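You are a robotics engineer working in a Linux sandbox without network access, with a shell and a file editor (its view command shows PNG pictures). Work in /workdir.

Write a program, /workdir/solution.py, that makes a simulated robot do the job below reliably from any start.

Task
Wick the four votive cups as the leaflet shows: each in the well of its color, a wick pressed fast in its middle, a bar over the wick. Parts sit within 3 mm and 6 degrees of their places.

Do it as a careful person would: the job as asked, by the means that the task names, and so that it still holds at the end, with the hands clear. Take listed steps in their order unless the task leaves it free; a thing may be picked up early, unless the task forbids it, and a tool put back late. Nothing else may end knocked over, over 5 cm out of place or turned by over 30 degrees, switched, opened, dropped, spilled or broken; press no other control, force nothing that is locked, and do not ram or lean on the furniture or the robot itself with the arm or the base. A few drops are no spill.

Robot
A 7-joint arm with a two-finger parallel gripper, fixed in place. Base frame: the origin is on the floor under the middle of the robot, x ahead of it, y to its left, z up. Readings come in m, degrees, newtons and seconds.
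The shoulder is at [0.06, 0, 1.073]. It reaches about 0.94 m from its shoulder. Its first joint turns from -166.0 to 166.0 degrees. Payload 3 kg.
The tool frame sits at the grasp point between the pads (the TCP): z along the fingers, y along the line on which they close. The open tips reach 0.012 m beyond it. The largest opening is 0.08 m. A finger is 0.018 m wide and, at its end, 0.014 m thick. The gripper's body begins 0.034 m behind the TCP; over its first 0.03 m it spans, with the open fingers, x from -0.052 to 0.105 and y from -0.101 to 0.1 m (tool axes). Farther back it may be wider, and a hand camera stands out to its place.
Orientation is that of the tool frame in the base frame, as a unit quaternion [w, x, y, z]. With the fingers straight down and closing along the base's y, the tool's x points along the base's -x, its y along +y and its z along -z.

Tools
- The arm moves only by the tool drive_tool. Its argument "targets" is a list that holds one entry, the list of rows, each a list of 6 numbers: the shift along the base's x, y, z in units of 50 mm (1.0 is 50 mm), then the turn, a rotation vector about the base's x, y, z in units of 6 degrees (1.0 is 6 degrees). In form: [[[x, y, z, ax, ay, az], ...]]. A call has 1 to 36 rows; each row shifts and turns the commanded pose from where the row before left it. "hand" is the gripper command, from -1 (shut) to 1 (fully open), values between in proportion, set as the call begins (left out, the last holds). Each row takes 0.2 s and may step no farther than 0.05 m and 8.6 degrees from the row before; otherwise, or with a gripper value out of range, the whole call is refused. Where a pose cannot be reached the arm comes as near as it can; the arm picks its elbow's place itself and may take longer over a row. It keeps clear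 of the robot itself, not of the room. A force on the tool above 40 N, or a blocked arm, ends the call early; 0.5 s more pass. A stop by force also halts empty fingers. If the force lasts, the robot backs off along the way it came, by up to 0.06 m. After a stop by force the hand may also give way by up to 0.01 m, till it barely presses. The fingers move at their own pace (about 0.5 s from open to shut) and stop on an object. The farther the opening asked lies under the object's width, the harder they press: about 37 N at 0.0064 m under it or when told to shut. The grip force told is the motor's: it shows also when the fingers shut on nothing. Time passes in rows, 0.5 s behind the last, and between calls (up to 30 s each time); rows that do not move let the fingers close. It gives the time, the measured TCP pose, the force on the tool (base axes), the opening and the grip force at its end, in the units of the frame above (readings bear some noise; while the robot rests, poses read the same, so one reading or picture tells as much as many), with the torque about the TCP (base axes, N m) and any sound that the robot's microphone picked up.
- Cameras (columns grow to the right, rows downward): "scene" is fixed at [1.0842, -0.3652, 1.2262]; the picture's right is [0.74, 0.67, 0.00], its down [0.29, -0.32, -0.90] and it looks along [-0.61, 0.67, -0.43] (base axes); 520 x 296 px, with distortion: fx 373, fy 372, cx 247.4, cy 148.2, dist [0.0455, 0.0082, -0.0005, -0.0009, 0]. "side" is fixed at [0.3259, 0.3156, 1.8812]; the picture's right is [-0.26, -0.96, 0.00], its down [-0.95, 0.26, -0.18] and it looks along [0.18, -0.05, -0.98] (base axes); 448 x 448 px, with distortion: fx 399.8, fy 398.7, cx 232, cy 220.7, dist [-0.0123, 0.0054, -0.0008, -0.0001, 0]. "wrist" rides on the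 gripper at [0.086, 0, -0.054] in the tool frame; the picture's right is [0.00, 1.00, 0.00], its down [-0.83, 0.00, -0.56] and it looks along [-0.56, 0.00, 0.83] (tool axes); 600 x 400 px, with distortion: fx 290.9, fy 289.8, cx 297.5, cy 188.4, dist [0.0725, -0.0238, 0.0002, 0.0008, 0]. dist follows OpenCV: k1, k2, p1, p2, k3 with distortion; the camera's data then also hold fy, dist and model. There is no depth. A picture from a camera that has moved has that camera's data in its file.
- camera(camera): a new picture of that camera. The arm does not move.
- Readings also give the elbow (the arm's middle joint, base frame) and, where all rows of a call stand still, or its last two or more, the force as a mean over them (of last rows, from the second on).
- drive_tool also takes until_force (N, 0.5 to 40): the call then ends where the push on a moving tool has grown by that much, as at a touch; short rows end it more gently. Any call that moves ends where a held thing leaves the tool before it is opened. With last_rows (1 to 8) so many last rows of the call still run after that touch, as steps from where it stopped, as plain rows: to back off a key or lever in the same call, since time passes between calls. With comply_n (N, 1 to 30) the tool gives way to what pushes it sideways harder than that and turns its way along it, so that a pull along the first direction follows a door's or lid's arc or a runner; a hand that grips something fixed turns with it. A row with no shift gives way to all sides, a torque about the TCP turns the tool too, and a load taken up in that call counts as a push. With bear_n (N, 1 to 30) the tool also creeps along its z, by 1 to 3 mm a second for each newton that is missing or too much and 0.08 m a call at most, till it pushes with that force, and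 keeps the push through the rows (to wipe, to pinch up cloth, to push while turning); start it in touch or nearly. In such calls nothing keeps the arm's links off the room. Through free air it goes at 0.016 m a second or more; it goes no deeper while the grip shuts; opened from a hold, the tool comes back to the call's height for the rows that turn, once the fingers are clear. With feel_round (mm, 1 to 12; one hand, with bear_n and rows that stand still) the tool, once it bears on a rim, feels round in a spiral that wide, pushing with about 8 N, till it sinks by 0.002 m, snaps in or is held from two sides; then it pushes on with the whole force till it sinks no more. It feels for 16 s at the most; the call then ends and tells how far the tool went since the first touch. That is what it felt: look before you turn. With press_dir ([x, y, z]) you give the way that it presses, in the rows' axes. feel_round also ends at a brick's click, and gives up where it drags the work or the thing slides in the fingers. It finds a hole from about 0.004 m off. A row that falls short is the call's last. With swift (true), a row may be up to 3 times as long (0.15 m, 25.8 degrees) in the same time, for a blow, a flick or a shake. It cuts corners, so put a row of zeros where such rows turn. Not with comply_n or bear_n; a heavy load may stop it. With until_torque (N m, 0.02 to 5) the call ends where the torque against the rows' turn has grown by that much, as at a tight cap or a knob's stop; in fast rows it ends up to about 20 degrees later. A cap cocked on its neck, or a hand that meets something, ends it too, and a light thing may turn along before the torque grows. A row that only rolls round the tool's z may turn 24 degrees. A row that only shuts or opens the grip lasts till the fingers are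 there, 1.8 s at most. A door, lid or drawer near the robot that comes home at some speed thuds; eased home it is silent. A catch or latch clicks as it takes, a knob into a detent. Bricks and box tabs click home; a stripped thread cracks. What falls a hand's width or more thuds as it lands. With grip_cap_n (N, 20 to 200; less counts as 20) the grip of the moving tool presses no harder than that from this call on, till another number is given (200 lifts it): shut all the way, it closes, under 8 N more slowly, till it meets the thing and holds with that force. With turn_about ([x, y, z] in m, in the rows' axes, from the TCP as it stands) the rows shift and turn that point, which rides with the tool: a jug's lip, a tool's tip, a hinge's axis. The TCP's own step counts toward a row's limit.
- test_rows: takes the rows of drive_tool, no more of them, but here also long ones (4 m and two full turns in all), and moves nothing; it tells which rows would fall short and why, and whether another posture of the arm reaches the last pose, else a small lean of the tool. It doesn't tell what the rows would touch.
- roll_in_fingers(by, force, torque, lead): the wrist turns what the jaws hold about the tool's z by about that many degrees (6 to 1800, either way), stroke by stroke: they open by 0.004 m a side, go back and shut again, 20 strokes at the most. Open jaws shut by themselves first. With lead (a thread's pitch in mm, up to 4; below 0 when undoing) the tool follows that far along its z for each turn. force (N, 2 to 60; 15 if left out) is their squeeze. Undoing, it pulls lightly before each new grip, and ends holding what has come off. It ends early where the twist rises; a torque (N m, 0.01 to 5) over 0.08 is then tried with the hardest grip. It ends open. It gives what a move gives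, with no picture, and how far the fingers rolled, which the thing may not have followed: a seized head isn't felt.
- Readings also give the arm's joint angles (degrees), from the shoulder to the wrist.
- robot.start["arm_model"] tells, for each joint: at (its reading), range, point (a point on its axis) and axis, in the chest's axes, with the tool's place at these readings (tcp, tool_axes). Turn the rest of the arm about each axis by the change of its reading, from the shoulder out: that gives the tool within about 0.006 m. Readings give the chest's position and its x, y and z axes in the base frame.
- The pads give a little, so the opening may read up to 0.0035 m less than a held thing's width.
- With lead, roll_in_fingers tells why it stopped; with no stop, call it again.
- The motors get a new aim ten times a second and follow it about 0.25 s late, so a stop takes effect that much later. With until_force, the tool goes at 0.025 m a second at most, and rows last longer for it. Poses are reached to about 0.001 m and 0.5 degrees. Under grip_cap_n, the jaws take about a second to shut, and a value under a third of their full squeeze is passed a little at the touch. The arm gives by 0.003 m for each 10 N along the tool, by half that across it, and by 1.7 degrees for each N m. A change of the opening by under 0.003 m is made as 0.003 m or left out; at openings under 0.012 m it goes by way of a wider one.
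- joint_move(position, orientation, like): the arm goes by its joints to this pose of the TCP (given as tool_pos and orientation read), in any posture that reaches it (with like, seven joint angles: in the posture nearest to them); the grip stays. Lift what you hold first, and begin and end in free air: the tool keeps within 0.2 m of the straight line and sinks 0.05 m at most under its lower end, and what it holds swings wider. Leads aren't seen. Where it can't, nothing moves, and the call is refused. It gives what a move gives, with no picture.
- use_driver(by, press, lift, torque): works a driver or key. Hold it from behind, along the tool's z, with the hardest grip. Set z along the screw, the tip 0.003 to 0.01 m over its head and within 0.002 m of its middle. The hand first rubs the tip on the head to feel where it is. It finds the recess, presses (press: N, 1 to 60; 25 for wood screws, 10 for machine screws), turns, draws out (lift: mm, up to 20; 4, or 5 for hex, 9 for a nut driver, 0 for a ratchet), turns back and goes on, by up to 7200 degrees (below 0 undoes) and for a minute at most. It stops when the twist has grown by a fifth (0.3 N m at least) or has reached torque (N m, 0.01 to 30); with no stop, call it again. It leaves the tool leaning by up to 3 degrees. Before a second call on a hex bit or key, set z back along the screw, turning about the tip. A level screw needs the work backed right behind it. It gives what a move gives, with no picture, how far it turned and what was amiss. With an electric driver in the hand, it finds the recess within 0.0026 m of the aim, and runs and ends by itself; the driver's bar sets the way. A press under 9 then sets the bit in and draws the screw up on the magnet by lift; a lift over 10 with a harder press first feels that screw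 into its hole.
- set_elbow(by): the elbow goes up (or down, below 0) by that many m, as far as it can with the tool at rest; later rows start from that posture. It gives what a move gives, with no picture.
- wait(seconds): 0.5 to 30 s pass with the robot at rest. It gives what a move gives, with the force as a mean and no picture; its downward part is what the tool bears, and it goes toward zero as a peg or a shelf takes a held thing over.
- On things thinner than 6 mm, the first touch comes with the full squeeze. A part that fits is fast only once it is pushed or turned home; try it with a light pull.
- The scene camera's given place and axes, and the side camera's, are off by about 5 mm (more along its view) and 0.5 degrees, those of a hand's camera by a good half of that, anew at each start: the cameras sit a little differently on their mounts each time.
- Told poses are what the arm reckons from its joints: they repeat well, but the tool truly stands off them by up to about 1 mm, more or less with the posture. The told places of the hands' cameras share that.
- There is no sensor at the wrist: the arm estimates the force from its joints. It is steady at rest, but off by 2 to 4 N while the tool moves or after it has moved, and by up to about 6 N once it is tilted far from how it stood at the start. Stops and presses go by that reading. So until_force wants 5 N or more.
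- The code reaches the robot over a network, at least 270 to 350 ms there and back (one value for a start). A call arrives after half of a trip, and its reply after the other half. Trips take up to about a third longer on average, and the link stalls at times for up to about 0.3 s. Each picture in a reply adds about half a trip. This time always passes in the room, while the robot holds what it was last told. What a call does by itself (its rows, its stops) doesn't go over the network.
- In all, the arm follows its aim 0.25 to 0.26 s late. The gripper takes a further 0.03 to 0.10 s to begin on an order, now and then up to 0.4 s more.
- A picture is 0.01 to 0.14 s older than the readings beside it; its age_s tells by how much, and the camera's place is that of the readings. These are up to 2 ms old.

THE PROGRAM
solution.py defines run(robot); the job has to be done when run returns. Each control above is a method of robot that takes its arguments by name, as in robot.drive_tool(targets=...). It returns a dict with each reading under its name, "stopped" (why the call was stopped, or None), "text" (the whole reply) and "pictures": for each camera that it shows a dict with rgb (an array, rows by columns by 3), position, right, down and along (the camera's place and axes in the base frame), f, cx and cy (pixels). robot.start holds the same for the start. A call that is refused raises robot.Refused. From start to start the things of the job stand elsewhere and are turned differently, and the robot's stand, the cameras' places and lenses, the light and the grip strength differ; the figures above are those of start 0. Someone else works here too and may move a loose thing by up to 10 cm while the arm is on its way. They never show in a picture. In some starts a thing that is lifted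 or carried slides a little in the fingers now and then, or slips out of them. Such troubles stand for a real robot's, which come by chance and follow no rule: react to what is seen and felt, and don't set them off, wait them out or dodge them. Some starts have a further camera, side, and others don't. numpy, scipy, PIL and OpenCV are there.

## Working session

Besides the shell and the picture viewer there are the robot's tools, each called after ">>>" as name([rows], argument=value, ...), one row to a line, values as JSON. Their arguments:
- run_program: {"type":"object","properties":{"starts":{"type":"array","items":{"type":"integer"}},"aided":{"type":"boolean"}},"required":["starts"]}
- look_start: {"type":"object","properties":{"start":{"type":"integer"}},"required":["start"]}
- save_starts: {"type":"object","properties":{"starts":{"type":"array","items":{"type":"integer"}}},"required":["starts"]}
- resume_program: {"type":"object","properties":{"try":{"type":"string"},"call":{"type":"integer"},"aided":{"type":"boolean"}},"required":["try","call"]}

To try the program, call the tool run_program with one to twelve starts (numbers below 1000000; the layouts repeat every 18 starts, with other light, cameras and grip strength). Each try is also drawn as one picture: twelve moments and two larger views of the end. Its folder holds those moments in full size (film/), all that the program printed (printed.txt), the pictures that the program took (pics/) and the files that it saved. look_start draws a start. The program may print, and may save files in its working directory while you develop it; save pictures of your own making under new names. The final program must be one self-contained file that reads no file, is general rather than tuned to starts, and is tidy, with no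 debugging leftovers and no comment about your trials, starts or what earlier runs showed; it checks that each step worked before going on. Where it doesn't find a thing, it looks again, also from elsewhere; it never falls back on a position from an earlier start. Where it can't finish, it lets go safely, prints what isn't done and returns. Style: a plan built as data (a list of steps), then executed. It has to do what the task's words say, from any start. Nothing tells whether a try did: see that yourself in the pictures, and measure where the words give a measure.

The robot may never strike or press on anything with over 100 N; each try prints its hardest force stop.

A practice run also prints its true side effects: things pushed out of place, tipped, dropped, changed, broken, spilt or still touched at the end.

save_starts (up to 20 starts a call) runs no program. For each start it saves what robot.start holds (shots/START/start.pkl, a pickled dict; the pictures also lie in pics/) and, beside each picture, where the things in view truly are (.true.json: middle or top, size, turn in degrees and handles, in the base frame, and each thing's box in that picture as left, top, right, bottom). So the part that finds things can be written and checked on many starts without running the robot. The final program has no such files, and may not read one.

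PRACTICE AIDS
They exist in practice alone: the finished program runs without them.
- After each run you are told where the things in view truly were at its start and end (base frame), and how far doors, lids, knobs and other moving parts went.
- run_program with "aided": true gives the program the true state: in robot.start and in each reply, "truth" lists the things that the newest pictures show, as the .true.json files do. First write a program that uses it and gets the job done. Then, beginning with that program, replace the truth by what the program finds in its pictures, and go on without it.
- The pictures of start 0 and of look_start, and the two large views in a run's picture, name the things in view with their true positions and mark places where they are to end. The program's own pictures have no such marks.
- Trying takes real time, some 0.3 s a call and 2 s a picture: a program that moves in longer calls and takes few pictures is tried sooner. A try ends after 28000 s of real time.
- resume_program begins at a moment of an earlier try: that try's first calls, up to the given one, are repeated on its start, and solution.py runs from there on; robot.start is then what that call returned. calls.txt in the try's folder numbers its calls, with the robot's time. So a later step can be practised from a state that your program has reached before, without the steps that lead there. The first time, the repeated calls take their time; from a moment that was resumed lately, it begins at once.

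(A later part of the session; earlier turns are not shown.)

```bash
cd /workdir && cat src/a_vision.py
```

```text
"""Wick four votive cups: seat each cup in the well of its colour, press a wick fast in it, lay a bar over the wick.

All things are found in the wrist camera's pictures, by matching their outlines. Lengths are in m, angles in degrees.
A pose is [x, y, z, yaw, lean about x, lean about y] of a cup's rim, a wick's foot, a bar's top, the plate's top or the
leaflet's foot. A shape is a pair of arrays: points on an outline and the outline's direction at each of them.
"""
import contextlib
import copy
from dataclasses import dataclass

import cv2
import numpy as np
from scipy.optimize import least_squares
from scipy.spatial import Delaunay
from scipy.spatial.transform import Rotation

# ---------------------------------------------------------------------------------------------------------- dimensions

COLOURS = ("white", "green", "blue", "red")
TABLE = 0.74
PLATE_LENGTH, PLATE_WIDTH, PLATE_TOP = 0.35, 0.11, TABLE + 0.02
SLOTS = (-0.129, -0.043, 0.043, 0.129)
WELL_ASIDE, WELL_RADIUS, WELL_FLOOR = 0.012, 0.0288, PLATE_TOP - 0.008
LABEL_ASIDE, LABEL_LENGTH, LABEL_WIDTH = -0.0371, 0.0659, 0.0185
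CUP_RADIUS, CUP_BORE, CUP_HEIGHT, CUP_FLOOR, CUP_FLANK = 0.028, 0.025, 0.052, 0.006, 0.0485
WICK_HEIGHT, WICK_WIDTH, TAB_RADIUS = 0.075, 0.0024, 0.01
BAR_LENGTH, BAR_WIDTH, BAR_HEIGHT, BAR_BODY, HOLE_RADIUS = 0.074, 0.016, 0.014, 0.009, 0.002
LEAFLET_WIDTH, LEAFLET_RISE = 0.42, np.array([0, 0.135, 0.265])
SEATED_RIM = WELL_FLOOR + CUP_HEIGHT
ON_TABLE = {"cup": TABLE + CUP_HEIGHT, "wick": TABLE, "bar": TABLE + BAR_HEIGHT}
IN_PLACE = {"cup": SEATED_RIM, "wick": WELL_FLOOR + CUP_FLOOR, "bar": SEATED_RIM + BAR_BODY}

SHOULDER = np.array([0.06, 0, 1.073])
CAMERA_PLACE = np.array([0.0862, 0, -0.0536])
CAMERA_AXES = np.array([[0, 1, 0], [-0.827, 0, -0.5622], [-0.5622, 0, 0.827]]).T
UP = np.array([0, 0, 1.0])


# ------------------------------------------------------------------------------------------------------------ geometry

def unit(angle):
    return np.array([np.cos(np.radians(angle)), np.sin(np.radians(angle)), 0])


def bearing(vector):
    return float(np.degrees(np.arctan2(vector[1], vector[0])))


def apart(a, b):
    """Level distance between two places."""
    return float(np.hypot(a[0] - b[0], a[1] - b[1]))


def level(vector):
    return np.array([vector[0], vector[1], 0])


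def wrap(angle, middle=0.0, period=360):
    return middle + (angle - middle + period / 2) % period - period / 2


def turn(vector):
    return Rotation.from_rotvec(vector, degrees=True).as_matrix()


def pose_at(place, z, yaw=0.0):
    return np.array([place[0], place[1], z, yaw, 0, 0])


def axes_of(pose):
    return turn([0, 0, pose[3]]) @ turn([pose[4], pose[5], 0])


def carry(points, pose):
    return np.asarray(points) @ axes_of(pose).T + pose[:3]


def grid(xs, ys, zs):
    return np.stack(np.meshgrid(xs, ys, zs), -1).reshape(-1, 3)


def arc(radius, count, centre=(0, 0, 0), middle=0, half=180):
    angles = np.radians(middle + half * ((2 * np.arange(count) + 1) / count - 1))
    cos, sin = np.cos(angles), np.sin(angles)
    return np.stack([radius * np.c_[cos, sin, 0 * cos] + centre, np.c_[-sin, cos, 0 * cos]])


def line(start, end, count):
    start, span = np.array(start, float), np.subtract(end, start)
    share = (np.arange(count)[:, None] + 0.5) / count
    return np.stack([start + share * span, span / np.linalg.norm(span) + 0 * share])


def join(*shapes):
    return np.concatenate(shapes, 1)


def rectangle(length, width, step, centre=(0, 0, 0)):
    corners = np.array([(-1, -1, 0), (1, -1, 0), (1, 1, 0), (-1, 1, 0)]) * [length / 2, width / 2, 0] + centre
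    return join(*[line(corners[i], corners[(i + 1) % 4], round((length, width)[i % 2] / step)) for i in range(4)])


def posed(shape, pose):
    return np.stack([carry(shape[0], pose), shape[1] @ axes_of(pose).T])


def shifted(shape, offsets):
    """The shape once for each offset."""
    return np.stack(np.broadcast_arrays(shape[0] + offsets[..., None, :], shape[1]))


PLATE_EDGES = join(rectangle(PLATE_LENGTH, PLATE_WIDTH, 0.005),
                   *[arc(WELL_RADIUS, 48, (u, WELL_ASIDE, 0)) for u in SLOTS],
                   *[rectangle(LABEL_LENGTH, LABEL_WIDTH, 0.004, (u, LABEL_ASIDE, 0)) for u in SLOTS])
RIM_EDGES = join(arc(CUP_RADIUS - 0.00015, 72), arc(CUP_BORE, 72))
TAB_EDGE = arc(TAB_RADIUS - 0.0002, 32, (0, 0, 0.001))
ROD = line([0, 0, 0.016], [0, 0, WICK_HEIGHT - 0.002], 32)
ROD_END = line([0, 0, WICK_HEIGHT - 0.016], [0, 0, WICK_HEIGHT - 0.002], 12)
BAR_TOP = rectangle(BAR_LENGTH, BAR_WIDTH, 0.002)
BAR_EDGES = join(BAR_TOP, arc(HOLE_RADIUS, 16))
LEAFLET_EDGES = join(line([-LEAFLET_WIDTH / 2, 0, 0], [LEAFLET_WIDTH / 2, 0, 0], 42),
                     *[line([x, 0, 0], [x, 0, 0] + LEAFLET_RISE / 2, 15) for x in (-LEAFLET_WIDTH / 2, LEAFLET_WIDTH / 2)])

SURFACES = {
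    "cup": np.concatenate([arc(CUP_RADIUS, 24, (0, 0, z))[0] for z in np.linspace(-CUP_HEIGHT, 0, 4)]),
    "wick": np.r_[grid(0, 0, np.linspace(0, WICK_HEIGHT, 11)), TAB_EDGE[0, ::4]],
    "bar": grid(np.linspace(-0.5, 0.5, 13) * BAR_LENGTH, [-BAR_WIDTH / 2, BAR_WIDTH / 2], [-BAR_BODY, 0]),
    "plate": grid(np.linspace(-0.5, 0.5, 36) * PLATE_LENGTH, np.linspace(-0.5, 0.5, 7) * PLATE_WIDTH, 0),
    "leaflet": np.concatenate([grid(np.linspace(-0.5, 0.5, 29) * LEAFLET_WIDTH, 0, 0) + share * LEAFLET_RISE
                               for share in np.linspace(0, 1, 21)]),
}


# ------------------------------------------------------------------------------------------------------------ pictures

def sample(image, pixels, border=cv2.BORDER_REPLICATE):
    """The image's values at an array of pixel places."""
    rows = np.ascontiguousarray(pixels, np.float32).reshape(-1, pixels.shape[-2], 2)
    values = cv2.remap(image, rows, None, cv2.INTER_LINEAR, borderMode=border)
    return values.reshape(pixels.shape[:-1] + image.shape[2:])


def slopes(image):
    return cv2.Sobel(image, -1, 1, 0, scale=1 / 8), cv2.Sobel(image, -1, 0, 1, scale=1 / 8)


class View:
    """A wrist picture with its camera; mount is the camera's shift and turn from where it is told to sit."""

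    def __init__(self, picture, mount, opening):
        left, _, right = np.linalg.svd(np.array([picture[key] for key in ("right", "down", "along")]).T)
        self.told_axes, self.told_place = left @ right, np.array(picture["position"], float)
        self.tool_axes = self.told_axes @ CAMERA_AXES.T
        self.tool = self.told_place - self.tool_axes @ CAMERA_PLACE
        self.focal = np.array([picture["f"], picture["fy"]])
        self.centre = np.array([picture["cx"], picture["cy"]])
        self.lens = np.array(picture["dist"], float)
        self.remount(mount)

        self.tone = cv2.GaussianBlur(np.asarray(picture["rgb"], np.float32) + 20, (0, 0), 0.7)
        self.log = np.log(self.tone)
        self.grain = 2.5 * float(np.sqrt(np.median(np.square(slopes(self.log)).sum((0, 3)))))
        self.wood = np.median(self.log[::4, ::4] - self.log[::4, ::4, 1:2], (0, 1))
        self.clear = np.ones(self.log.shape[:2], np.float32)
        pad = grid([-0.011, 0.011], [-0.001, 0.016], [-0.008, 0.0115])
        shank = np.r_[grid([-0.011, 0.011], [0.007, 0.016], -0.006), grid([-0.014, 0.016], [0.008, 0.04], -0.05)]
        fingers = [(part + [0, opening / 2, 0]) * [1, side, 1] for part in (pad, shank) for side in (-1, 1)]
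        self.clear = self.without(*[self.tool + part @ self.tool_axes.T for part in fingers]).clear

    def remount(self, mount):
        self.place = self.told_place + self.told_axes @ mount[:3]
        self.axes = self.told_axes @ turn(mount[3:])

    def unmasked(self):
        view = copy.copy(self)
        view.clear = np.ones_like(self.clear)
        return view

    def without(self, *bodies):
        """The same view with whatever these convex bodies cover left out."""
        view = copy.copy(self)
        view.clear = self.clear.copy()
        for body in bodies:
            body = body[(body - self.place) @ self.axes[:, 2] > 0.01]
            if len(body) > 2:
                hull = cv2.convexHull(self.project(body).round().astype(np.int32))
                cv2.fillConvexPoly(view.clear, hull, 0)
                cv2.polylines(view.clear, [hull], True, 0, 5)
        return view

    def project(self, points):
        local = (points - self.place) @ self.axes
        depth = np.maximum(local[..., 2], 1e-3)
        x, y = np.clip(local[..., 0] / depth, -1.5, 1.5), np.clip(local[..., 1] / depth, -1.2, 1.2)
        k1, k2, p1, p2, k3 = self.lens
        r = x * x + y * y
        gain = 1 + r * (k1 + r * (k2 + r * k3))
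        bent = [x * gain + 2 * p1 * x * y + p2 * (r + 2 * x * x), y * gain + p1 * (r + 2 * y * y) + 2 * p2 * x * y]
        return np.stack(bent, -1) * self.focal + self.centre

    def pixel(self, points):
        """The size of a pixel at these points."""
        return np.linalg.norm(points - self.place, axis=-1) / self.focal[0]

    def usable(self, pixels):
        return sample(self.clear, pixels, cv2.BORDER_CONSTANT) > 0.99

    def shows(self, points):
        return self.usable(self.project(np.atleast_2d(points)))

    def colours(self, points):
        return sample(self.log, self.project(np.atleast_2d(points)))

    def across(self, shape):
        """The shape's pixels, and the unit steps across it there."""
        pixels = self.project(shape[0])
        ahead = self.project(shape[0] + 1e-4 * shape[1]) - pixels
        return pixels, ahead[..., ::-1] * [1, -1] / (np.linalg.norm(ahead, axis=-1, keepdims=True) + 1e-12)

    def edge_score(self, shape):
        """How much of the shape lies along edges of the picture, up to 1."""
        pixels, normal = self.across(shape)
        over, along = (np.square(sample(self.log, pixels + step) - sample(self.log, pixels - step)).sum(-1) / 2
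                       for step in (0.7 * normal, 0.7 * normal[..., ::-1] * [1, -1]))
        return np.mean((over - along) / (over + along + self.grain ** 2) * self.usable(pixels), -1)

    def rod_score(self, shape):
        """How much of the shape lies along a thin stripe, up to 1."""
        pixels, normal = self.across(shape)
        step = (WICK_WIDTH / 2 / self.pixel(shape[0]) + 1.5)[..., None] * normal
        middle, left, right = (sample(self.log, pixels + side * step) for side in (0, -1, 1))
        power = np.maximum((left - middle) * (right - middle), 0).sum(-1)
        return np.mean(power / (power + self.grain ** 2) * self.usable(pixels), -1)

    def seek(self, shape, reach, width):
        """For each point the step across the shape to the nearest clear edge (or stripe that wide), and its weight."""
        pixels, normal = self.across(shape)
        steps = np.arange(-reach - 0.5, reach + 0.6, 0.5)
        ways = pixels[:, None] + steps[:, None] * normal[:, None]

        def contrast(aside):
            near, far = (sample(self.tone, ways + ((aside + more) * normal)[:, None]) for more in (-0.6, 0.6))
            return np.linalg.norm(far - near, axis=-1)

        half = np.maximum(width / 2 / self.pixel(shape[0]), 0.9)[:, None]
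        strength = np.sqrt(contrast(half) * contrast(-half)) if width else contrast(0)
        peak = (strength[:, 1:-1] >= strength[:, :-2]) & (strength[:, 1:-1] >= strength[:, 2:])
        best = np.argmax(peak * strength[:, 1:-1] * np.exp(-(steps[1:-1] / reach) ** 2), 1)
        each = np.arange(len(best))
        before, top, after = (strength[each, best + i] for i in range(3))
        found, usable = peak[each, best], self.usable(pixels)
        shift = steps[best + 1] + found * 0.25 * (before - after) / np.minimum(before - 2 * top + after, -1e-9)
        noise = 0.7 * self.grain * sample(self.tone, pixels).mean(-1)
        return pixels, normal, shift, found * usable * top ** 2 / (top ** 2 + noise ** 2), usable


class Overhead:
    """A view redrawn as from straight above, true to scale for things at the height z."""

    def __init__(self, view, z):
        height = view.place[2] - z
        self.pitch = height / view.focal[0]
        spread = np.array(view.clear.shape[::-1]) / 2 / view.focal
        rays = grid([-spread[0], 0, spread[0]], [-spread[1], 0, spread[1]], 1) @ view.axes.T
        corners = view.place + height * np.clip(rays / np.maximum(-rays[:, 2:], 0.1), -1.5, 1.5)
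        self.origin = np.array([*corners.min(0)[:2], z])
        xs, ys = (np.arange(self.origin[i], corners[:, i].max(), self.pitch) for i in (0, 1))
        pixels = view.project(np.stack(np.broadcast_arrays(xs, ys[:, None], z), -1))
        self.log, self.clear, self.grain = sample(view.log, pixels), view.usable(pixels), view.grain

    def place(self, column, row):
        return self.origin + self.pitch * np.array([column, row, 0])

    def blur(self, image, size):
        return cv2.GaussianBlur(image, (0, 0), size / self.pitch)

    def match(self, shape):
        """The edge score of a level shape, for every place."""
        gx, gy = slopes(self.log)
        weight = self.clear / ((gx * gx + gy * gy).sum(-1) + self.grain ** 2)
        columns, rows = np.round(shape[0, :, :2] / self.pitch).astype(int).T
        half = max(np.abs(columns).max(), np.abs(rows).max())
        double = 2 * np.arctan2(shape[1, :, 0], -shape[1, :, 1])
        score = 0
        for field, part in ((gx * gx - gy * gy, np.cos(double)), (2 * gx * gy, np.sin(double))):
            kernel = np.zeros((2 * half + 1, 2 * half + 1), np.float32)
            np.add.at(kernel, (rows + half, columns + half), part / len(part))
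            score = score + cv2.filter2D(field.sum(-1) * weight, -1, kernel, borderType=cv2.BORDER_CONSTANT)
        return score

    def peaks(self, score, least, spacing, most):
        size = 2 * int(spacing / self.pitch) + 1
        tops = (score >= cv2.dilate(score, np.ones((size, size), np.uint8))) & (score > least) & self.clear
        found = sorted(zip(*np.nonzero(tops)), key=lambda at: -score[at])[:most]
        return [(self.place(column, row), float(score[row, column])) for row, column in found]


CLOSE_REACHES = (3, 2, 1.5, 1.5, 1.5)


def fit(model, guess, spread, reaches=CLOSE_REACHES):
    """Pull a model onto the pictures' edges; model(values) lists (view, shape, stripe width or 0).

    spread tells how far each value is likely to be off. Gives the values and the share of the outline that fits.
    """
    spread, change = np.array(spread, float), np.zeros(len(guess))
    identity = np.eye(len(guess))
    for reach in reaches:
        found = [view.seek(shape, reach, width) for view, shape, width in model(guess + change * spread)]
        pixels, normal, shift, weight, usable = (np.concatenate(parts) for parts in zip(*found))
        rates = np.zeros((len(pixels), len(guess)))
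        for i in np.nonzero(spread)[0]:
            moved = [view.project(shape[0]) for view, shape, _ in model(guess + (change + identity[i] / 1e3) * spread)]
            rates[:, i] = ((np.concatenate(moved) - pixels) * normal).sum(-1) * 1e3
        step = np.zeros(len(guess))
        for _ in range(6):
            trust = weight / (1 + ((shift - rates @ step) / (0.3 * reach)) ** 2) ** 2
            step = np.linalg.solve(rates.T @ (rates * trust[:, None]) + identity, rates.T @ (trust * shift) - change)
        change += step
    fitting = np.sum(weight * (np.abs(shift - rates @ step) < 0.8))
    return guess + change * spread, float(fitting / max(usable.sum(), 0.3 * len(usable)))


# ------------------------------------------------------------------------------------------------------ finding things

@dataclass(eq=False)
class Part:
    kind: str
    pose: np.ndarray
    score: float = 1.0
    colour: str = None
    seen_from: float = np.inf
    misses: int = 0

    def surface(self):
        return carry(SURFACES[self.kind], self.pose)


def colour_name(log):
    red, green, blue = log
    if red - green > 0.45 and green - blue < 0.45:
        return "red"
    if green - red > 0.05 and green - blue > 0.2:
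        return "green"
    if blue - red > 0.12:
        return "blue"
    if abs(red - green) < 0.25 and green - blue < 0.38:
        return "white"
    return None


def find_cups(view):
    overhead = Overhead(view, ON_TABLE["cup"])
    found = overhead.peaks(overhead.match(join(arc(CUP_RADIUS, 150), arc(CUP_BORE - 0.0003, 150))), 0.72, 0.02, 12)
    cups = [Part("cup", pose_at(place, place[2]), score,
                 colour_name(np.median(view.colours(arc(CUP_BORE - 0.003, 40, place)[0]), 0))) for place, score in found]
    return [cup for cup in cups if cup.colour]


def find_wicks(view):
    """Wicks show as grey discs on the yellower wood, each with a rod rising from its middle."""
    overhead = Overhead(view, TABLE + 0.001)
    blueness = overhead.log[..., 2] - overhead.log[..., 0]
    nudges = 0.8 * overhead.pitch * grid(range(-2, 3), range(-2, 3), 0)
    wicks = []
    for place, _ in overhead.peaks(overhead.blur(blueness, 0.005) - overhead.blur(blueness, 0.014), 0.015, 0.012, 120):
        inner, outer = (view.colours(arc(radius, 24, place)[0]) for radius in (0.006, 0.015))
        steps = (inner - outer) @ [-1, 0, 1]
        step = np.median(steps)
        tab, ground = (np.median(ring - ring[:, 1:2], 0) for ring in (inner, outer))
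        glare = np.median(outer[:, 1]) > np.log(255)
        on_wood = step > 0.09 and np.abs(ground - view.wood).max() < 0.12
        if not (glare or on_wood) or step > 0.4 or np.abs(tab - [0.04, 0, -0.06]).max() > 0.12:
            continue
        spots = level(place) + TABLE * UP + nudges
        disc, rod = view.edge_score(shifted(TAB_EDGE, spots)), view.rod_score(shifted(ROD, spots))
        best = np.argmax(disc + rod)
        even = np.mean(np.abs(steps - step) < 0.35 * step)
        score = max(0.4 * disc[best] + 0.4 * even + 0.2 * rod[best], glare * (0.4 * disc[best] + 0.6 * rod[best]))
        if score > 0.6:
            wicks.append(Part("wick", pose_at(spots[best], TABLE), float(score)))
    return wicks


def find_bars(view):
    """Bars show as oblongs round a dark dot."""
    overhead = Overhead(view, ON_TABLE["bar"])
    red = overhead.log[..., 0]
    dots = (overhead.blur(red, 0.004) - overhead.blur(red, 0.001)) * (overhead.blur(red - overhead.log[..., 2], 0.005) > 0.08)
    yaws = np.arange(0, 180, 2.0)
    outlines = np.stack([posed(BAR_TOP[:, ::2], pose_at([0, 0], 0, yaw)) for yaw in yaws], 1)
    bars = []
    for place, _ in overhead.peaks(dots, 0.04, 0.006, 400):
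        if np.percentile(view.colours(arc(0.0055, 12, place)[0])[:, 0], 20) - view.colours(place)[0, 0] > 0.06:
            scores = view.edge_score(shifted(outlines, place))
            if scores.max() > 0.68:
                bars.append(Part("bar", pose_at(place, place[2], yaws[scores.argmax()]), float(scores.max())))
    return bars


def find_plate(view):
    """The plate's likeliest pose, from pairs of coloured labels, and its score."""
    overhead = Overhead(view, PLATE_TOP)
    red, green, blue = np.moveaxis(overhead.log, -1, 0)
    labels = []
    for vivid in (red - green > 0.35, np.minimum(green - red, green - blue) > 0.02, blue - red > 0.03):
        mask = cv2.morphologyEx((vivid & overhead.clear).astype(np.uint8), cv2.MORPH_CLOSE, np.ones((5, 5), np.uint8))
        for outline in cv2.findContours(mask, cv2.RETR_EXTERNAL, cv2.CHAIN_APPROX_SIMPLE)[0]:
            middle, size, _ = cv2.minAreaRect(outline)
            if np.all(np.abs(np.sort(size) * overhead.pitch - [LABEL_WIDTH, LABEL_LENGTH]) < [0.008, 0.012]):
                labels.append(overhead.place(*middle))
    poses = []
    for first in labels:
        for second in labels:
            gaps, yaw = apart(first, second) / (SLOTS[1] - SLOTS[0]), bearing(second - first)
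            if round(gaps) in (1, 2, 3) and abs(gaps - round(gaps)) < 0.08:
                poses += [pose_at(first - u * unit(yaw) - LABEL_ASIDE * unit(yaw + 90), PLATE_TOP, yaw)
                          for u in SLOTS[:-round(gaps)]]
    scored = [(pose, float(view.edge_score(posed(PLATE_EDGES, pose)))) for pose in poses]
    return max(scored, key=lambda found: found[1], default=(None, 0.0))


def read_labels(views, plate):
    """Which colour belongs to which slot of the plate."""
    slots = {}
    for u in SLOTS:
        patch = carry(grid(u + np.linspace(-0.03, 0.03, 21), LABEL_ASIDE + np.array([-0.007, 0.007]), 0), plate)
        names = [colour_name(np.median(view.colours(patch), 0)) for view in views if view.shows(patch).all()]
        slots[max(COLOURS, key=lambda name: names.count(name) * (1 if name == "white" else 3))] = u
    return slots


def find_leaflet(views, plate):
    """The leaflet's pose, from the long line behind the plate where the wood gives way to paper, and its score."""
    along, back = np.arange(-0.55, 0.55, 0.01), np.arange(0.04, 0.5, 0.004)
    blueness = [view.log[..., 2] - view.log[..., 0] for view in views]
    best = (None, 0.0)
    for yaw in bearing(plate - np.r_[SHOULDER, 0, 0, 0]) - 90 + np.arange(-45, 46, 1.5):
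        behind = unit(yaw + 90)
        points = level(plate) + TABLE * UP + along[:, None] * unit(yaw) + back[:, None, None] * behind
        paler = seen = 0
        for view, blue in zip(views, blueness):
            near, far = view.project(points - 0.006 * behind), view.project(points + 0.006 * behind)
            usable = view.usable(near) & view.usable(far)
            paler = paler + usable * np.clip((sample(blue, far) - sample(blue, near)) / 0.08, -1, 1)
            seen = seen + usable
        local = np.abs((points - plate[:3]) @ axes_of(plate))
        off_plate = (local[..., 0] > PLATE_LENGTH / 2 + 0.015) | (local[..., 1] > PLATE_WIDTH / 2 + 0.015)
        scores = (off_plate * paler / np.maximum(seen, 1)).astype(np.float32)
        scores = cv2.GaussianBlur(cv2.blur(scores, (41, 1), borderType=cv2.BORDER_CONSTANT), (3, 3), 0)
        if scores.max() > best[1]:
            best = pose_at(points.reshape(-1, 3)[scores.argmax()], TABLE, yaw), float(scores.max())
    return best


# ---------------------------------------------------------------------------------------------------- measuring things

def outline(kind, view, pose):
    """What a thing at this pose shows to the view, as terms for fit."""
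    if kind == "wick":
        return [(view, posed(TAB_EDGE, pose), 0), (view, posed(ROD, pose), WICK_WIDTH)]
    if kind not in ("cup", "held cup"):
        return [(view, posed({"rim": RIM_EDGES, "bar": BAR_EDGES, "plate": PLATE_EDGES}[kind], pose), 0)]
    eye = (view.place - pose[:3]) @ axes_of(pose)
    front, half = bearing(eye), np.degrees(np.arccos(min(CUP_RADIUS / np.hypot(eye[0], eye[1]), 0.99)))
    foot = arc(CUP_RADIUS, 32, -CUP_FLANK * UP, front, 0.8 * half)
    if kind == "held cup":
        sides = [arc(CUP_RADIUS - 0.0003, 12, middle=front + side * 82, half=22) for side in (-1, 1)]
        return [(view.unmasked(), posed(join(foot, arc(CUP_BORE, 48, middle=front, half=105), *sides), pose), 0)]
    flanks = [CUP_RADIUS * unit(front + side * half) for side in (-1, 1)]
    return [(view, posed(join(foot, RIM_EDGES, *[line(x - 0.046 * UP, x - 0.012 * UP, 12) for x in flanks]), pose), 0)]


def measure(kind, view, guess, spread, search=(0.004, 0.004, 0), reaches=CLOSE_REACHES):
    """A thing's exact pose near the guess, and how well it fits; search spans the tool's level x and y, and up."""
    heading = bearing(view.tool_axes[:, 1]) - 90
    step = 1.5 * view.pixel(guess[:3])
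    offsets = grid(*[step * np.arange(-(span // step), span // step + 1) for span in search]) @ turn([0, 0, heading]).T
    scores = -np.linalg.norm(offsets, axis=1) * 5
    for seen, shape, width in outline(kind, view, guess):
        scores += (seen.rod_score if width else seen.edge_score)(shifted(shape[:, ::2], offsets))
    return fit(lambda pose: outline(kind, view, pose), guess + np.r_[offsets[scores.argmax()], 0, 0, 0], spread, reaches)


def calibrate(views, plate):
    """The camera's mount and the plate's pose that make all views of the plate agree, and how well they do."""
    def model(values):
        for view in views:
            view.remount(values[:6])
        return [(view, posed(PLATE_EDGES, values[6:]), 0) for view in views]

    def misses(change):
        pixels = [view.project(shape[0]) for view, shape, _ in model(guess + change * spread)]
        return np.r_[np.concatenate([(now - mark)[view.usable(mark)][::8].ravel()
                                     for view, now, mark in zip(views, pixels, marks)]), change]

    guess = np.r_[np.zeros(6), plate]
    spread = np.array([0.004] * 3 + [0.4] * 3 + [0.005, 0.005, 0, 1, 0, 0])
    alone = [measure("plate", view, plate, [0.005, 0.005, 0.005, 1, 0.5, 0.5], (0.022, 0.022, 0), (6, 4, 3, 2, 2))[0]
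             for view, _, _ in model(guess)]
    marks = [view.project(carry(PLATE_EDGES[0], pose)) for view, pose in zip(views, alone)]
    rough = guess + least_squares(misses, np.zeros(12), loss="cauchy").x * spread
    values, quality = fit(model, rough, spread, (4, 3, 2, 1.5, 1.5, 1.5))
    return values[:6], values[6:], quality
```

```bash
cd /workdir && sed -n 1,420p src/b_job.py
```

```text
# ------------------------------------------------------------------------------------------------------------- the arm

CRUISE = 0.925
UPPER_ARM, FOREARM, FOREARM_KINK, FULL_STRETCH = 0.3266, 0.3928, 12, 0.712
WRIST_TURN, LEAST_BEND = (-105, 195), 2


class Setback(Exception):
    """A step went wrong, in a way that another attempt may mend."""


def stance_at(place, heading, tilt=0.0):
    """Where and how the hand stands: x, y, z, the way that its camera side faces away from, its fingers' tilt."""
    return np.array([place[0], place[1], place[2], heading, tilt])


def tool_axes(stance):
    return turn([0, 0, stance[3]]) @ turn([0, -stance[4], 0]) @ np.diag([-1.0, 1, -1])


def backed_off(stance, distance):
    return stance_at(stance[:3] - distance * tool_axes(stance)[:, 2], *stance[3:])


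def raised(stance, z):
    return stance_at([*stance[:2], max(z, stance[2])], *stance[3:])


def azimuth(place):
    return bearing(place[:3] - SHOULDER)


def around(radius, angle, z):
    return level(SHOULDER) + radius * unit(angle) + z * UP


def heading_at(place, heading):
    """The heading, counted the way round that the wrist can turn at this place."""
    return wrap(heading, azimuth(place) + np.mean(WRIST_TURN))


def reachable(stance):
    """Whether the arm gets there with its elbow up and its wrist bent the usual way."""
    fingers = tool_axes(stance)[:, 2]
    root = stance[:3] - 0.21 * fingers - SHOULDER
    outward = root - (root @ fingers) * fingers
    wrist = root - 0.088 * outward / np.linalg.norm(outward)
    stretch = np.linalg.norm(wrist)
    if not (0.25 < stretch < FULL_STRETCH and WRIST_TURN[0] <= stance[3] - azimuth(stance) <= WRIST_TURN[1]):
        return False
    at_wrist = np.arccos((stretch ** 2 + FOREARM ** 2 - UPPER_ARM ** 2) / (2 * FOREARM * stretch))
    dip = np.degrees(at_wrist - np.arcsin(wrist[2] / stretch)) + FOREARM_KINK
    ahead, aside = stance[4] * unit(stance[3] - bearing(wrist))[:2]
    return 90 - dip - ahead + 0.4 * abs(aside) > LEAST_BEND


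def sweep(start, goal, step=0.045):
    """Stances from start to goal, swinging round the robot."""
    ends = np.array([[apart(s, SHOULDER), azimuth(s), *s[2:]] for s in (start, goal)])
    change = ends[1] - ends[0]
    length = np.linalg.norm([change[0], np.radians(change[1]) * ends[:, 0].max(), change[2]])
    count = int(max(length / step, np.hypot(*change[3:]) / 7)) + 1
    return [stance_at(around(*values[:3]), *values[3:]) for values in np.linspace(*ends, count + 1)[1:]]


def hand_boxes(opening):
    """Middles and half sizes of boxes that enclose the hand, and its fingers unless the opening is None."""
    boxes = [[(-0.052, -0.101, -0.064), (0.105, 0.101, -0.034)],
             [(-0.06, -0.101, -0.13), (0.11, 0.101, -0.064)],
             [(-0.07, -0.07, -0.27), (0.07, 0.07, -0.13)]]
    for side in () if opening is None else (-1, 1):
        gap = side * opening / 2
        boxes += [[(-0.009, gap, -0.007), (0.009, gap + side * 0.014, 0.012)],
                  [(-0.013, gap, -0.034), (0.013, gap + side * 0.026, -0.007)]]
    boxes = np.array(boxes)
    return boxes.mean(1), np.abs(boxes[:, 1] - boxes[:, 0]) / 2


def clearance(stance, opening, points):
    """The least gap between the hand and the points or the table."""
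    axes, (middles, halves) = tool_axes(stance), hand_boxes(opening)
    local = (points - stance[:3]) @ axes
    gaps = np.linalg.norm(np.maximum(np.abs(local[:, None] - middles) - halves, 0), axis=-1)
    lowest = stance[2] + (middles[:3] @ axes[2] - halves[:3] @ np.abs(axes[2])).min()
    return float(min(gaps.min(initial=1.0), lowest - TABLE))


class Arm:
    def __init__(self, robot):
        self.robot, self.reading = robot, robot.start

    @property
    def place(self):
        return np.array(self.reading["tool_pos"])

    @property
    def axes(self):
        return Rotation.from_quat(np.roll(self.reading["orientation"], -1)).as_matrix()

    @property
    def stance(self):
        heading, fingers = heading_at(self.place, bearing(self.axes[:, 1]) - 90), self.axes[:, 2]
        return stance_at(self.place, heading, np.degrees(np.arctan2(fingers @ unit(heading), -fingers[2])))

    @property
    def opening(self):
        return self.reading["opening"]

    def drive(self, moves, rest=1, opening=None, **options):
        """Run moves (shift, turn), then rest for some rows. Tells whether all of them ran."""
        rows = []
        for shift, twist in moves:
            count = int(max(np.linalg.norm(shift) / 0.049, np.linalg.norm(twist) / 8.5)) + 1
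            rows += [(np.r_[shift / 0.05, twist / 6] / count).tolist()] * count
        rows += [[0.0] * 6] * rest
        if opening is not None:
            options["hand"] = float(opening / 0.04 - 1)
        for first in range(0, len(rows), 36):
            self.reading = self.robot.drive_tool(targets=[rows[first:first + 36]], **options)
            if self.reading["stopped"]:
                return False
        return True

    def follow(self, stances, opening=None):
        """Go through the stances in free air. Tells whether the last one was reached."""
        places = [self.place] + [stance[:3] for stance in stances]
        axes = [self.axes] + [tool_axes(stance) for stance in stances]
        twists = [Rotation.from_matrix(b @ a.T).as_rotvec(degrees=True) for a, b in zip(axes, axes[1:])]
        self.drive(zip(np.diff(places, axis=0), twists), opening=opening)
        askew = np.degrees(Rotation.from_matrix(axes[-1] @ self.axes.T).magnitude())
        return np.linalg.norm(places[-1] - self.place) < 0.004 and askew < 2

    def shift(self, by, step=0.01, **options):
        count = int(np.linalg.norm(by) / step) + 1
        return self.drive([(by / count, np.zeros(3))] * count, **options)

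    def ease(self, by):
        """Shift slowly and stop at a touch. Tells whether the way was free."""
        return self.shift(by, 0.003, until_force=6)

    def rise(self, z):
        if self.place[2] < z - 0.002:
            self.shift((z - self.place[2]) * UP, 0.02)

    def grip(self, opening):
        self.drive([], rest=3, opening=opening)

    def feel_in(self, force, radius):
        self.drive([], rest=2, bear_n=force, feel_round=radius)

    @property
    def contorted(self):
        joints = self.reading["joint angles"]
        return abs(joints[2]) > 70 or abs(joints[4]) > 120

    def regroup(self):
        """Go up and, if the joints find a way, into the plain posture."""
        self.rise(1.0)
        for radius, z, swing in ((0.5, 1.05, 0), (0.45, 1.15, 0), (0.55, 1.1, -15), (0.55, 1.1, 15), (0.4, 1.05, -30)):
            angle = float(np.clip(azimuth(self.place), -120, 120)) + swing
            stance = stance_at(around(radius, angle, z), angle)
            orientation = np.roll(Rotation.from_matrix(tool_axes(stance)).as_quat(), 1)
            with contextlib.suppress(self.robot.Refused):
                self.reading = self.robot.joint_move(position=stance[:3].tolist(), orientation=orientation.tolist(),
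                                                     like=[angle, 0, 0, 120, 0, 60, 0])
                return

    def picture(self):
        return self.robot.camera(camera="wrist")["pictures"]["wrist"]


# ------------------------------------------------------------------------------------------------------ taking a thing

GRIP_HEIGHT = {"cup": -0.012, "wick": 0.067, "bar": 0.0055}
LOOK_DISTANCE, LAST_LOOK_DISTANCE = 0.1, 0.035
LEAST_GAP, EASY_GAP = 0.004, 0.014


@dataclass
class Grip:
    """A way to take a part. Only a plain grip will do for placing it; with any other it is first set down handier."""
    turned: float
    tilt: float
    along: float
    opening: float
    width: float
    cost: float
    plain: bool

    def stance(self, part):
        place = part.pose[:3] + GRIP_HEIGHT[part.kind] * UP + self.along * unit(part.pose[3])
        return stance_at(place, heading_at(place, part.pose[3] + self.turned), self.tilt)


def grips_for(kind):
    if kind == "bar":
        tilts = (0, -10, 10, -20, -30, -38, -44)
        grips = [Grip(side + skew, tilt, along, 0.034 + 0.0003 * abs(skew), BAR_WIDTH,
                      abs(tilt) + 1.5 * abs(skew) + 800 * abs(along), not (skew or tilt or along))
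                 for side in (0, 180) for skew in (0, -10, 10, -20, 20, -30, 30) for tilt in tilts
                 for along in (0, -0.012, 0.012, -0.024, 0.024)]
        return grips + [Grip(side, tilt, 0, 0.08, BAR_LENGTH, 45 + abs(tilt), False) for side in (90, 270) for tilt in tilts]
    opening, width, steepest = {"cup": (0.076, 2 * CUP_RADIUS, 30), "wick": (0.026, WICK_WIDTH, 45)}[kind]
    return [Grip(turned, tilt, 0, opening, width, abs(tilt), tilt == 0)
            for turned in range(0, 360, 15) for tilt in (0, 10, -10, 20, -20, 30, -30, 38, -38, 45, -45) if abs(tilt) <= steepest]


GRIPS = {kind: grips_for(kind) for kind in GRIP_HEIGHT}


def grip_gap(part, grip, obstacles):
    """The hand's least gap to other things while it comes for the part and lifts it."""
    stance = grip.stance(part)
    way = [backed_off(stance, distance) for distance in (0, 0.03, 0.06, LOOK_DISTANCE)] + [raised(stance, stance[2] + 0.03)]
    if not all(map(reachable, way)) or clearance(stance, None, part.surface()) < LEAST_GAP:
        return 0.0
    near = obstacles[np.linalg.norm(obstacles - stance[:3], axis=1) < 0.35]
    return min(clearance(step, grip.opening, near) for step in way)


def best_grip(part, obstacles, plain_only=False):
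    """The handiest grip that keeps clear of the obstacles, and its cost."""
    def effort(grip):
        return grip.cost + 30 * (not grip.plain) + abs(grip.stance(part)[3] - azimuth(part.pose)) / 30

    best = (None, np.inf)
    for grip in sorted((grip for grip in GRIPS[part.kind] if grip.plain or not plain_only), key=effort):
        if effort(grip) >= best[1]:
            break
        gap = grip_gap(part, grip, obstacles)
        cost = effort(grip) + 6000 * max(EASY_GAP - gap, 0) + 200 * max(0.03 - gap, 0)
        if gap >= LEAST_GAP and cost < best[1]:
            best = grip, cost
    return best


# ------------------------------------------------------------------------------------------------------------- the job

LYING = {"cup": [0.003, 0.003, 0.0005, 0, 0.3, 0.3],
         "wick": [0.003, 0.003, 0.0003, 0, 0.5, 0.5],
         "bar": [0.003, 0.003, 0.0003, 3, 0, 0],
         "plate": [0.003, 0.003, 0.0003, 1, 0, 0]}
FREE = [0.003, 0.003, 0.003, 3, 2, 2]
MOVABLE = [0.002, 0.002, 0.003, 0, 1, 1]
SEATED = {"cup": [0.003, 0.003, 0.001, 0, 1, 1], "bar": [0.003, 0.003, 0.001, 3, 1, 1]}
HELD = {"cup": ("held cup", [0.003, 0.003, 0.003, 0, 2, 2], (0.003, 0.001, 0.007), (0,)),
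        "wick": ("wick", [0.0007, 0.001, 0.005, 0, 0.5, 0.5], (0.001, 0.001, 0.012), (0,)),
        "bar": ("bar", FREE, (0.004, 0.001, 0.005), (0, -2.5, 2.5))}
GOOD_FIT = 0.4
RELEASE = {"cup": 0.066, "wick": 0.016, "bar": 0.023}
PRESS_DEPTHS = (0.002, 0.0025, 0.0015, 0.003) * 7


class Job:
    def __init__(self, robot):
        self.arm = Arm(robot)
        self.mount = np.zeros(6)
        self.plate = self.leaflet = None
        self.slots, self.loose, self.table_marks = {}, [], None
        self.placed, self.pressed = {colour: {} for colour in COLOURS}, set()
        self.held = self.held_grip = None

    # Knowing where things are

    def look(self):
        return View(self.arm.picture(), self.mount, self.arm.opening)

    def look_from(self, stance):
        self.travel(stance)
        return self.look()

    def fixtures(self):
        """The plate, the leaflet and whatever is in place on the plate."""
        return [part for part in (self.plate, self.leaflet) if part] + \
               [part for parts in self.placed.values() for part in parts.values()]

    def obstacles(self, but=None):
        """Points on all known things but this part and what it rests on."""
        return np.concatenate([part.surface() for part in self.fixtures() + self.loose
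                               if but is None or part is self.plate or apart(part.pose, but.pose) > 0.01])

    def well(self, colour):
        return carry([self.slots[colour], WELL_ASIDE, 0], self.plate.pose)

    def still_loose(self, kind, colour=None):
        """How many parts of this kind should lie about."""
        unplaced = sum(kind not in self.placed[name] for name in ([colour] if colour else COLOURS))
        return unplaced - bool(self.held and (self.held.kind, self.held.colour) == (kind, colour))

    def known(self, kind, colour=None):
        return [part for part in self.loose if (part.kind, part.colour) == (kind, colour)]

    def missing(self):
        wanted = [("cup", colour) for colour in COLOURS] + [("wick", None), ("bar", None)]
        return [key for key in wanted
                if sum(not part.misses and part.score > 0.75 for part in self.known(*key)) < self.still_loose(*key)]

    def take_stock(self, view):
        """Bring the list of loose parts up to date with what the view shows."""
        off_plate = view.without(*[part.surface() for part in self.fixtures()])
        cups = [cup for cup in find_cups(view) if min(apart(cup.pose, point) for point in self.plate.surface()) > 0.02]
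        on_wood = off_plate.without(*[cup.surface() for cup in cups])
        sightings = cups + [part for part in find_wicks(view) + find_bars(view) if on_wood.shows(part.pose[:3])[0]]
        for part in self.loose:
            part.misses += bool((off_plate if part.kind == "cup" else on_wood).shows(part.surface()).all())
        for seen in sightings:
            seen.seen_from = float(np.linalg.norm(seen.pose[:3] - view.place))
            twin = next((part for part in self.loose if part.kind == seen.kind and apart(part.pose, seen.pose) < 0.014), None)
            if twin is None:
                self.loose.append(seen)
                continue
            if seen.seen_from < twin.seen_from or apart(twin.pose, seen.pose) > 0.005:
                seen.pose[3] = wrap(seen.pose[3], twin.pose[3], 180)
                twin.pose, twin.seen_from = seen.pose, seen.seen_from
            if seen.score > twin.score:
                twin.score, twin.colour = seen.score, seen.colour
            twin.misses = 0
        for key in {(part.kind, part.colour) for part in self.loose}:
            surplus = sorted(self.known(*key), key=lambda part: (part.misses, -part.score))[self.still_loose(*key):]
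            self.loose = [part for part in self.loose if not (part in surplus and part.misses)]

    def search(self, near):
        """Look from more and more places, beginning near there, till no part is missing."""
        angles = azimuth(self.plate.pose) + np.arange(-60, 61, 15)
        stances = [stance_at(around(radius, angle, z), angle, tilt) for angle in angles[np.abs(angles) < 135]
                   for radius, z, tilt in ((0.52, 1.05, -22), (0.64, 1.0, -8))]
        stances = [stance for stance in stances if clearance(stance, 0.08, self.leaflet.surface()) > 0.04]
        stances.sort(key=lambda stance: apart(stance, near))
        for stance in stances:
            if not self.missing():
                return
            self.take_stock(self.look_from(stance))

    def track_plate(self, view):
        """Measure the plate anew in this view, and move what stands on it along. Tells whether it was there."""
        view = view.without(*[part.surface() for parts in self.placed.values() for part in parts.values()])
        pose, quality = measure("plate", view, self.plate.pose, LYING["plate"])
        if quality > 0.6:
            self.move_plate(pose)
        return quality > 0.6

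    def move_plate(self, pose):
        for parts in self.placed.values():
            for part in parts.values():
                part.pose[:2] = carry((part.pose[:3] - self.plate.pose[:3]) @ axes_of(self.plate.pose), pose)[:2]
                part.pose[3] += wrap(pose[3] - self.plate.pose[3])
        self.plate.pose = pose

    def find_plate_again(self):
        middle = azimuth(self.plate.pose)
        for angle in middle + np.array([0, -15, 15, -30, 30]):
            view = self.look_from(stance_at(around(0.56, angle, 1.06), angle, -22))
            pose, score = find_plate(view)
            if score > 0.3:
                self.move_plate(measure("plate", view, pose, LYING["plate"])[0])
                return
        raise Setback("the plate is not to be seen")

    # Getting about

    def route(self, goal):
        """Stances that lead to the goal: up, across by a way that clears the leaflet, and down."""
        start = self.arm.stance
        ends = over_start, over_goal = raised(start, CRUISE), raised(goal, CRUISE)
        for radius in (None, 0.68, 0.62, 0.54, 0.46):
            inner = [stance_at(around(min(radius, apart(end, SHOULDER)), azimuth(end), end[2]), end[3])
                     for end in ends if radius]
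            way = [over_start, *inner, over_goal]
            across = [stance for a, b in zip(way, way[1:]) for stance in sweep(a, b)]
            gaps = [clearance(stance, 0.08, self.leaflet.surface()) if self.leaflet else 1 for stance in [over_start] + across]
            if min(gaps) > min(0.035, gaps[0] - 0.002, gaps[-1] - 0.002) and all(map(reachable, across[1:-1])):
                break
        return sweep(start, over_start, 0.03) + across + sweep(over_goal, goal, 0.025)

    def travel(self, goal, opening=None):
        if self.arm.contorted and not self.held:
            self.arm.regroup()
        for _ in range(2):
            arrived = self.arm.follow(self.route(goal), opening)
            self.check_hold()
            if arrived:
                return
            self.arm.regroup()
        raise Setback("the arm does not get where it should")

    def check_hold(self):
        """Give up a part that has slipped out; over a well, it is taken to have fallen into it."""
        if self.held and self.arm.opening < self.held_grip.width / 2:
            kind = self.held.kind
            for colour in COLOURS:
                if self.held and kind not in self.placed[colour] and apart(self.well(colour), self.arm.place) < 0.008:
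                    self.let_go(colour)
            self.held = None
            raise Setback(f"the {kind} slipped out of the fingers")

    def held_pose(self):
        """Where the held part is if it has not slid."""
        stance = self.arm.stance
        yaw = stance[3] if self.held.kind == "bar" else 0
        return pose_at(stance, stance[2] - GRIP_HEIGHT[self.held.kind], yaw)

    def hidden(self):
        """The body that blocks the camera's sight, if one is held."""
        return [carry(SURFACES[self.held.kind] * 1.15, self.held_pose())] if self.held else []

    # Fetching a part

    def choose(self, kind, colour):
        if (kind, colour) in self.missing():
            doubtful = sorted(self.known(kind, colour), key=lambda part: (-part.misses, part.score))
            self.search(doubtful[0].pose if doubtful else self.arm.place)
        options = [(part, *best_grip(part, self.obstacles(part))) for part in self.known(kind, colour)]
        options = [option for option in options if option[1]]
        if not options:
            raise Setback(f"there is no {kind} that the hand can get at")
        return min(options, key=lambda option: option[2] + 200 * (option[0].misses + max(0.8 - option[0].score, 0)))[:2]

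    def confirm(self, part, view):
```

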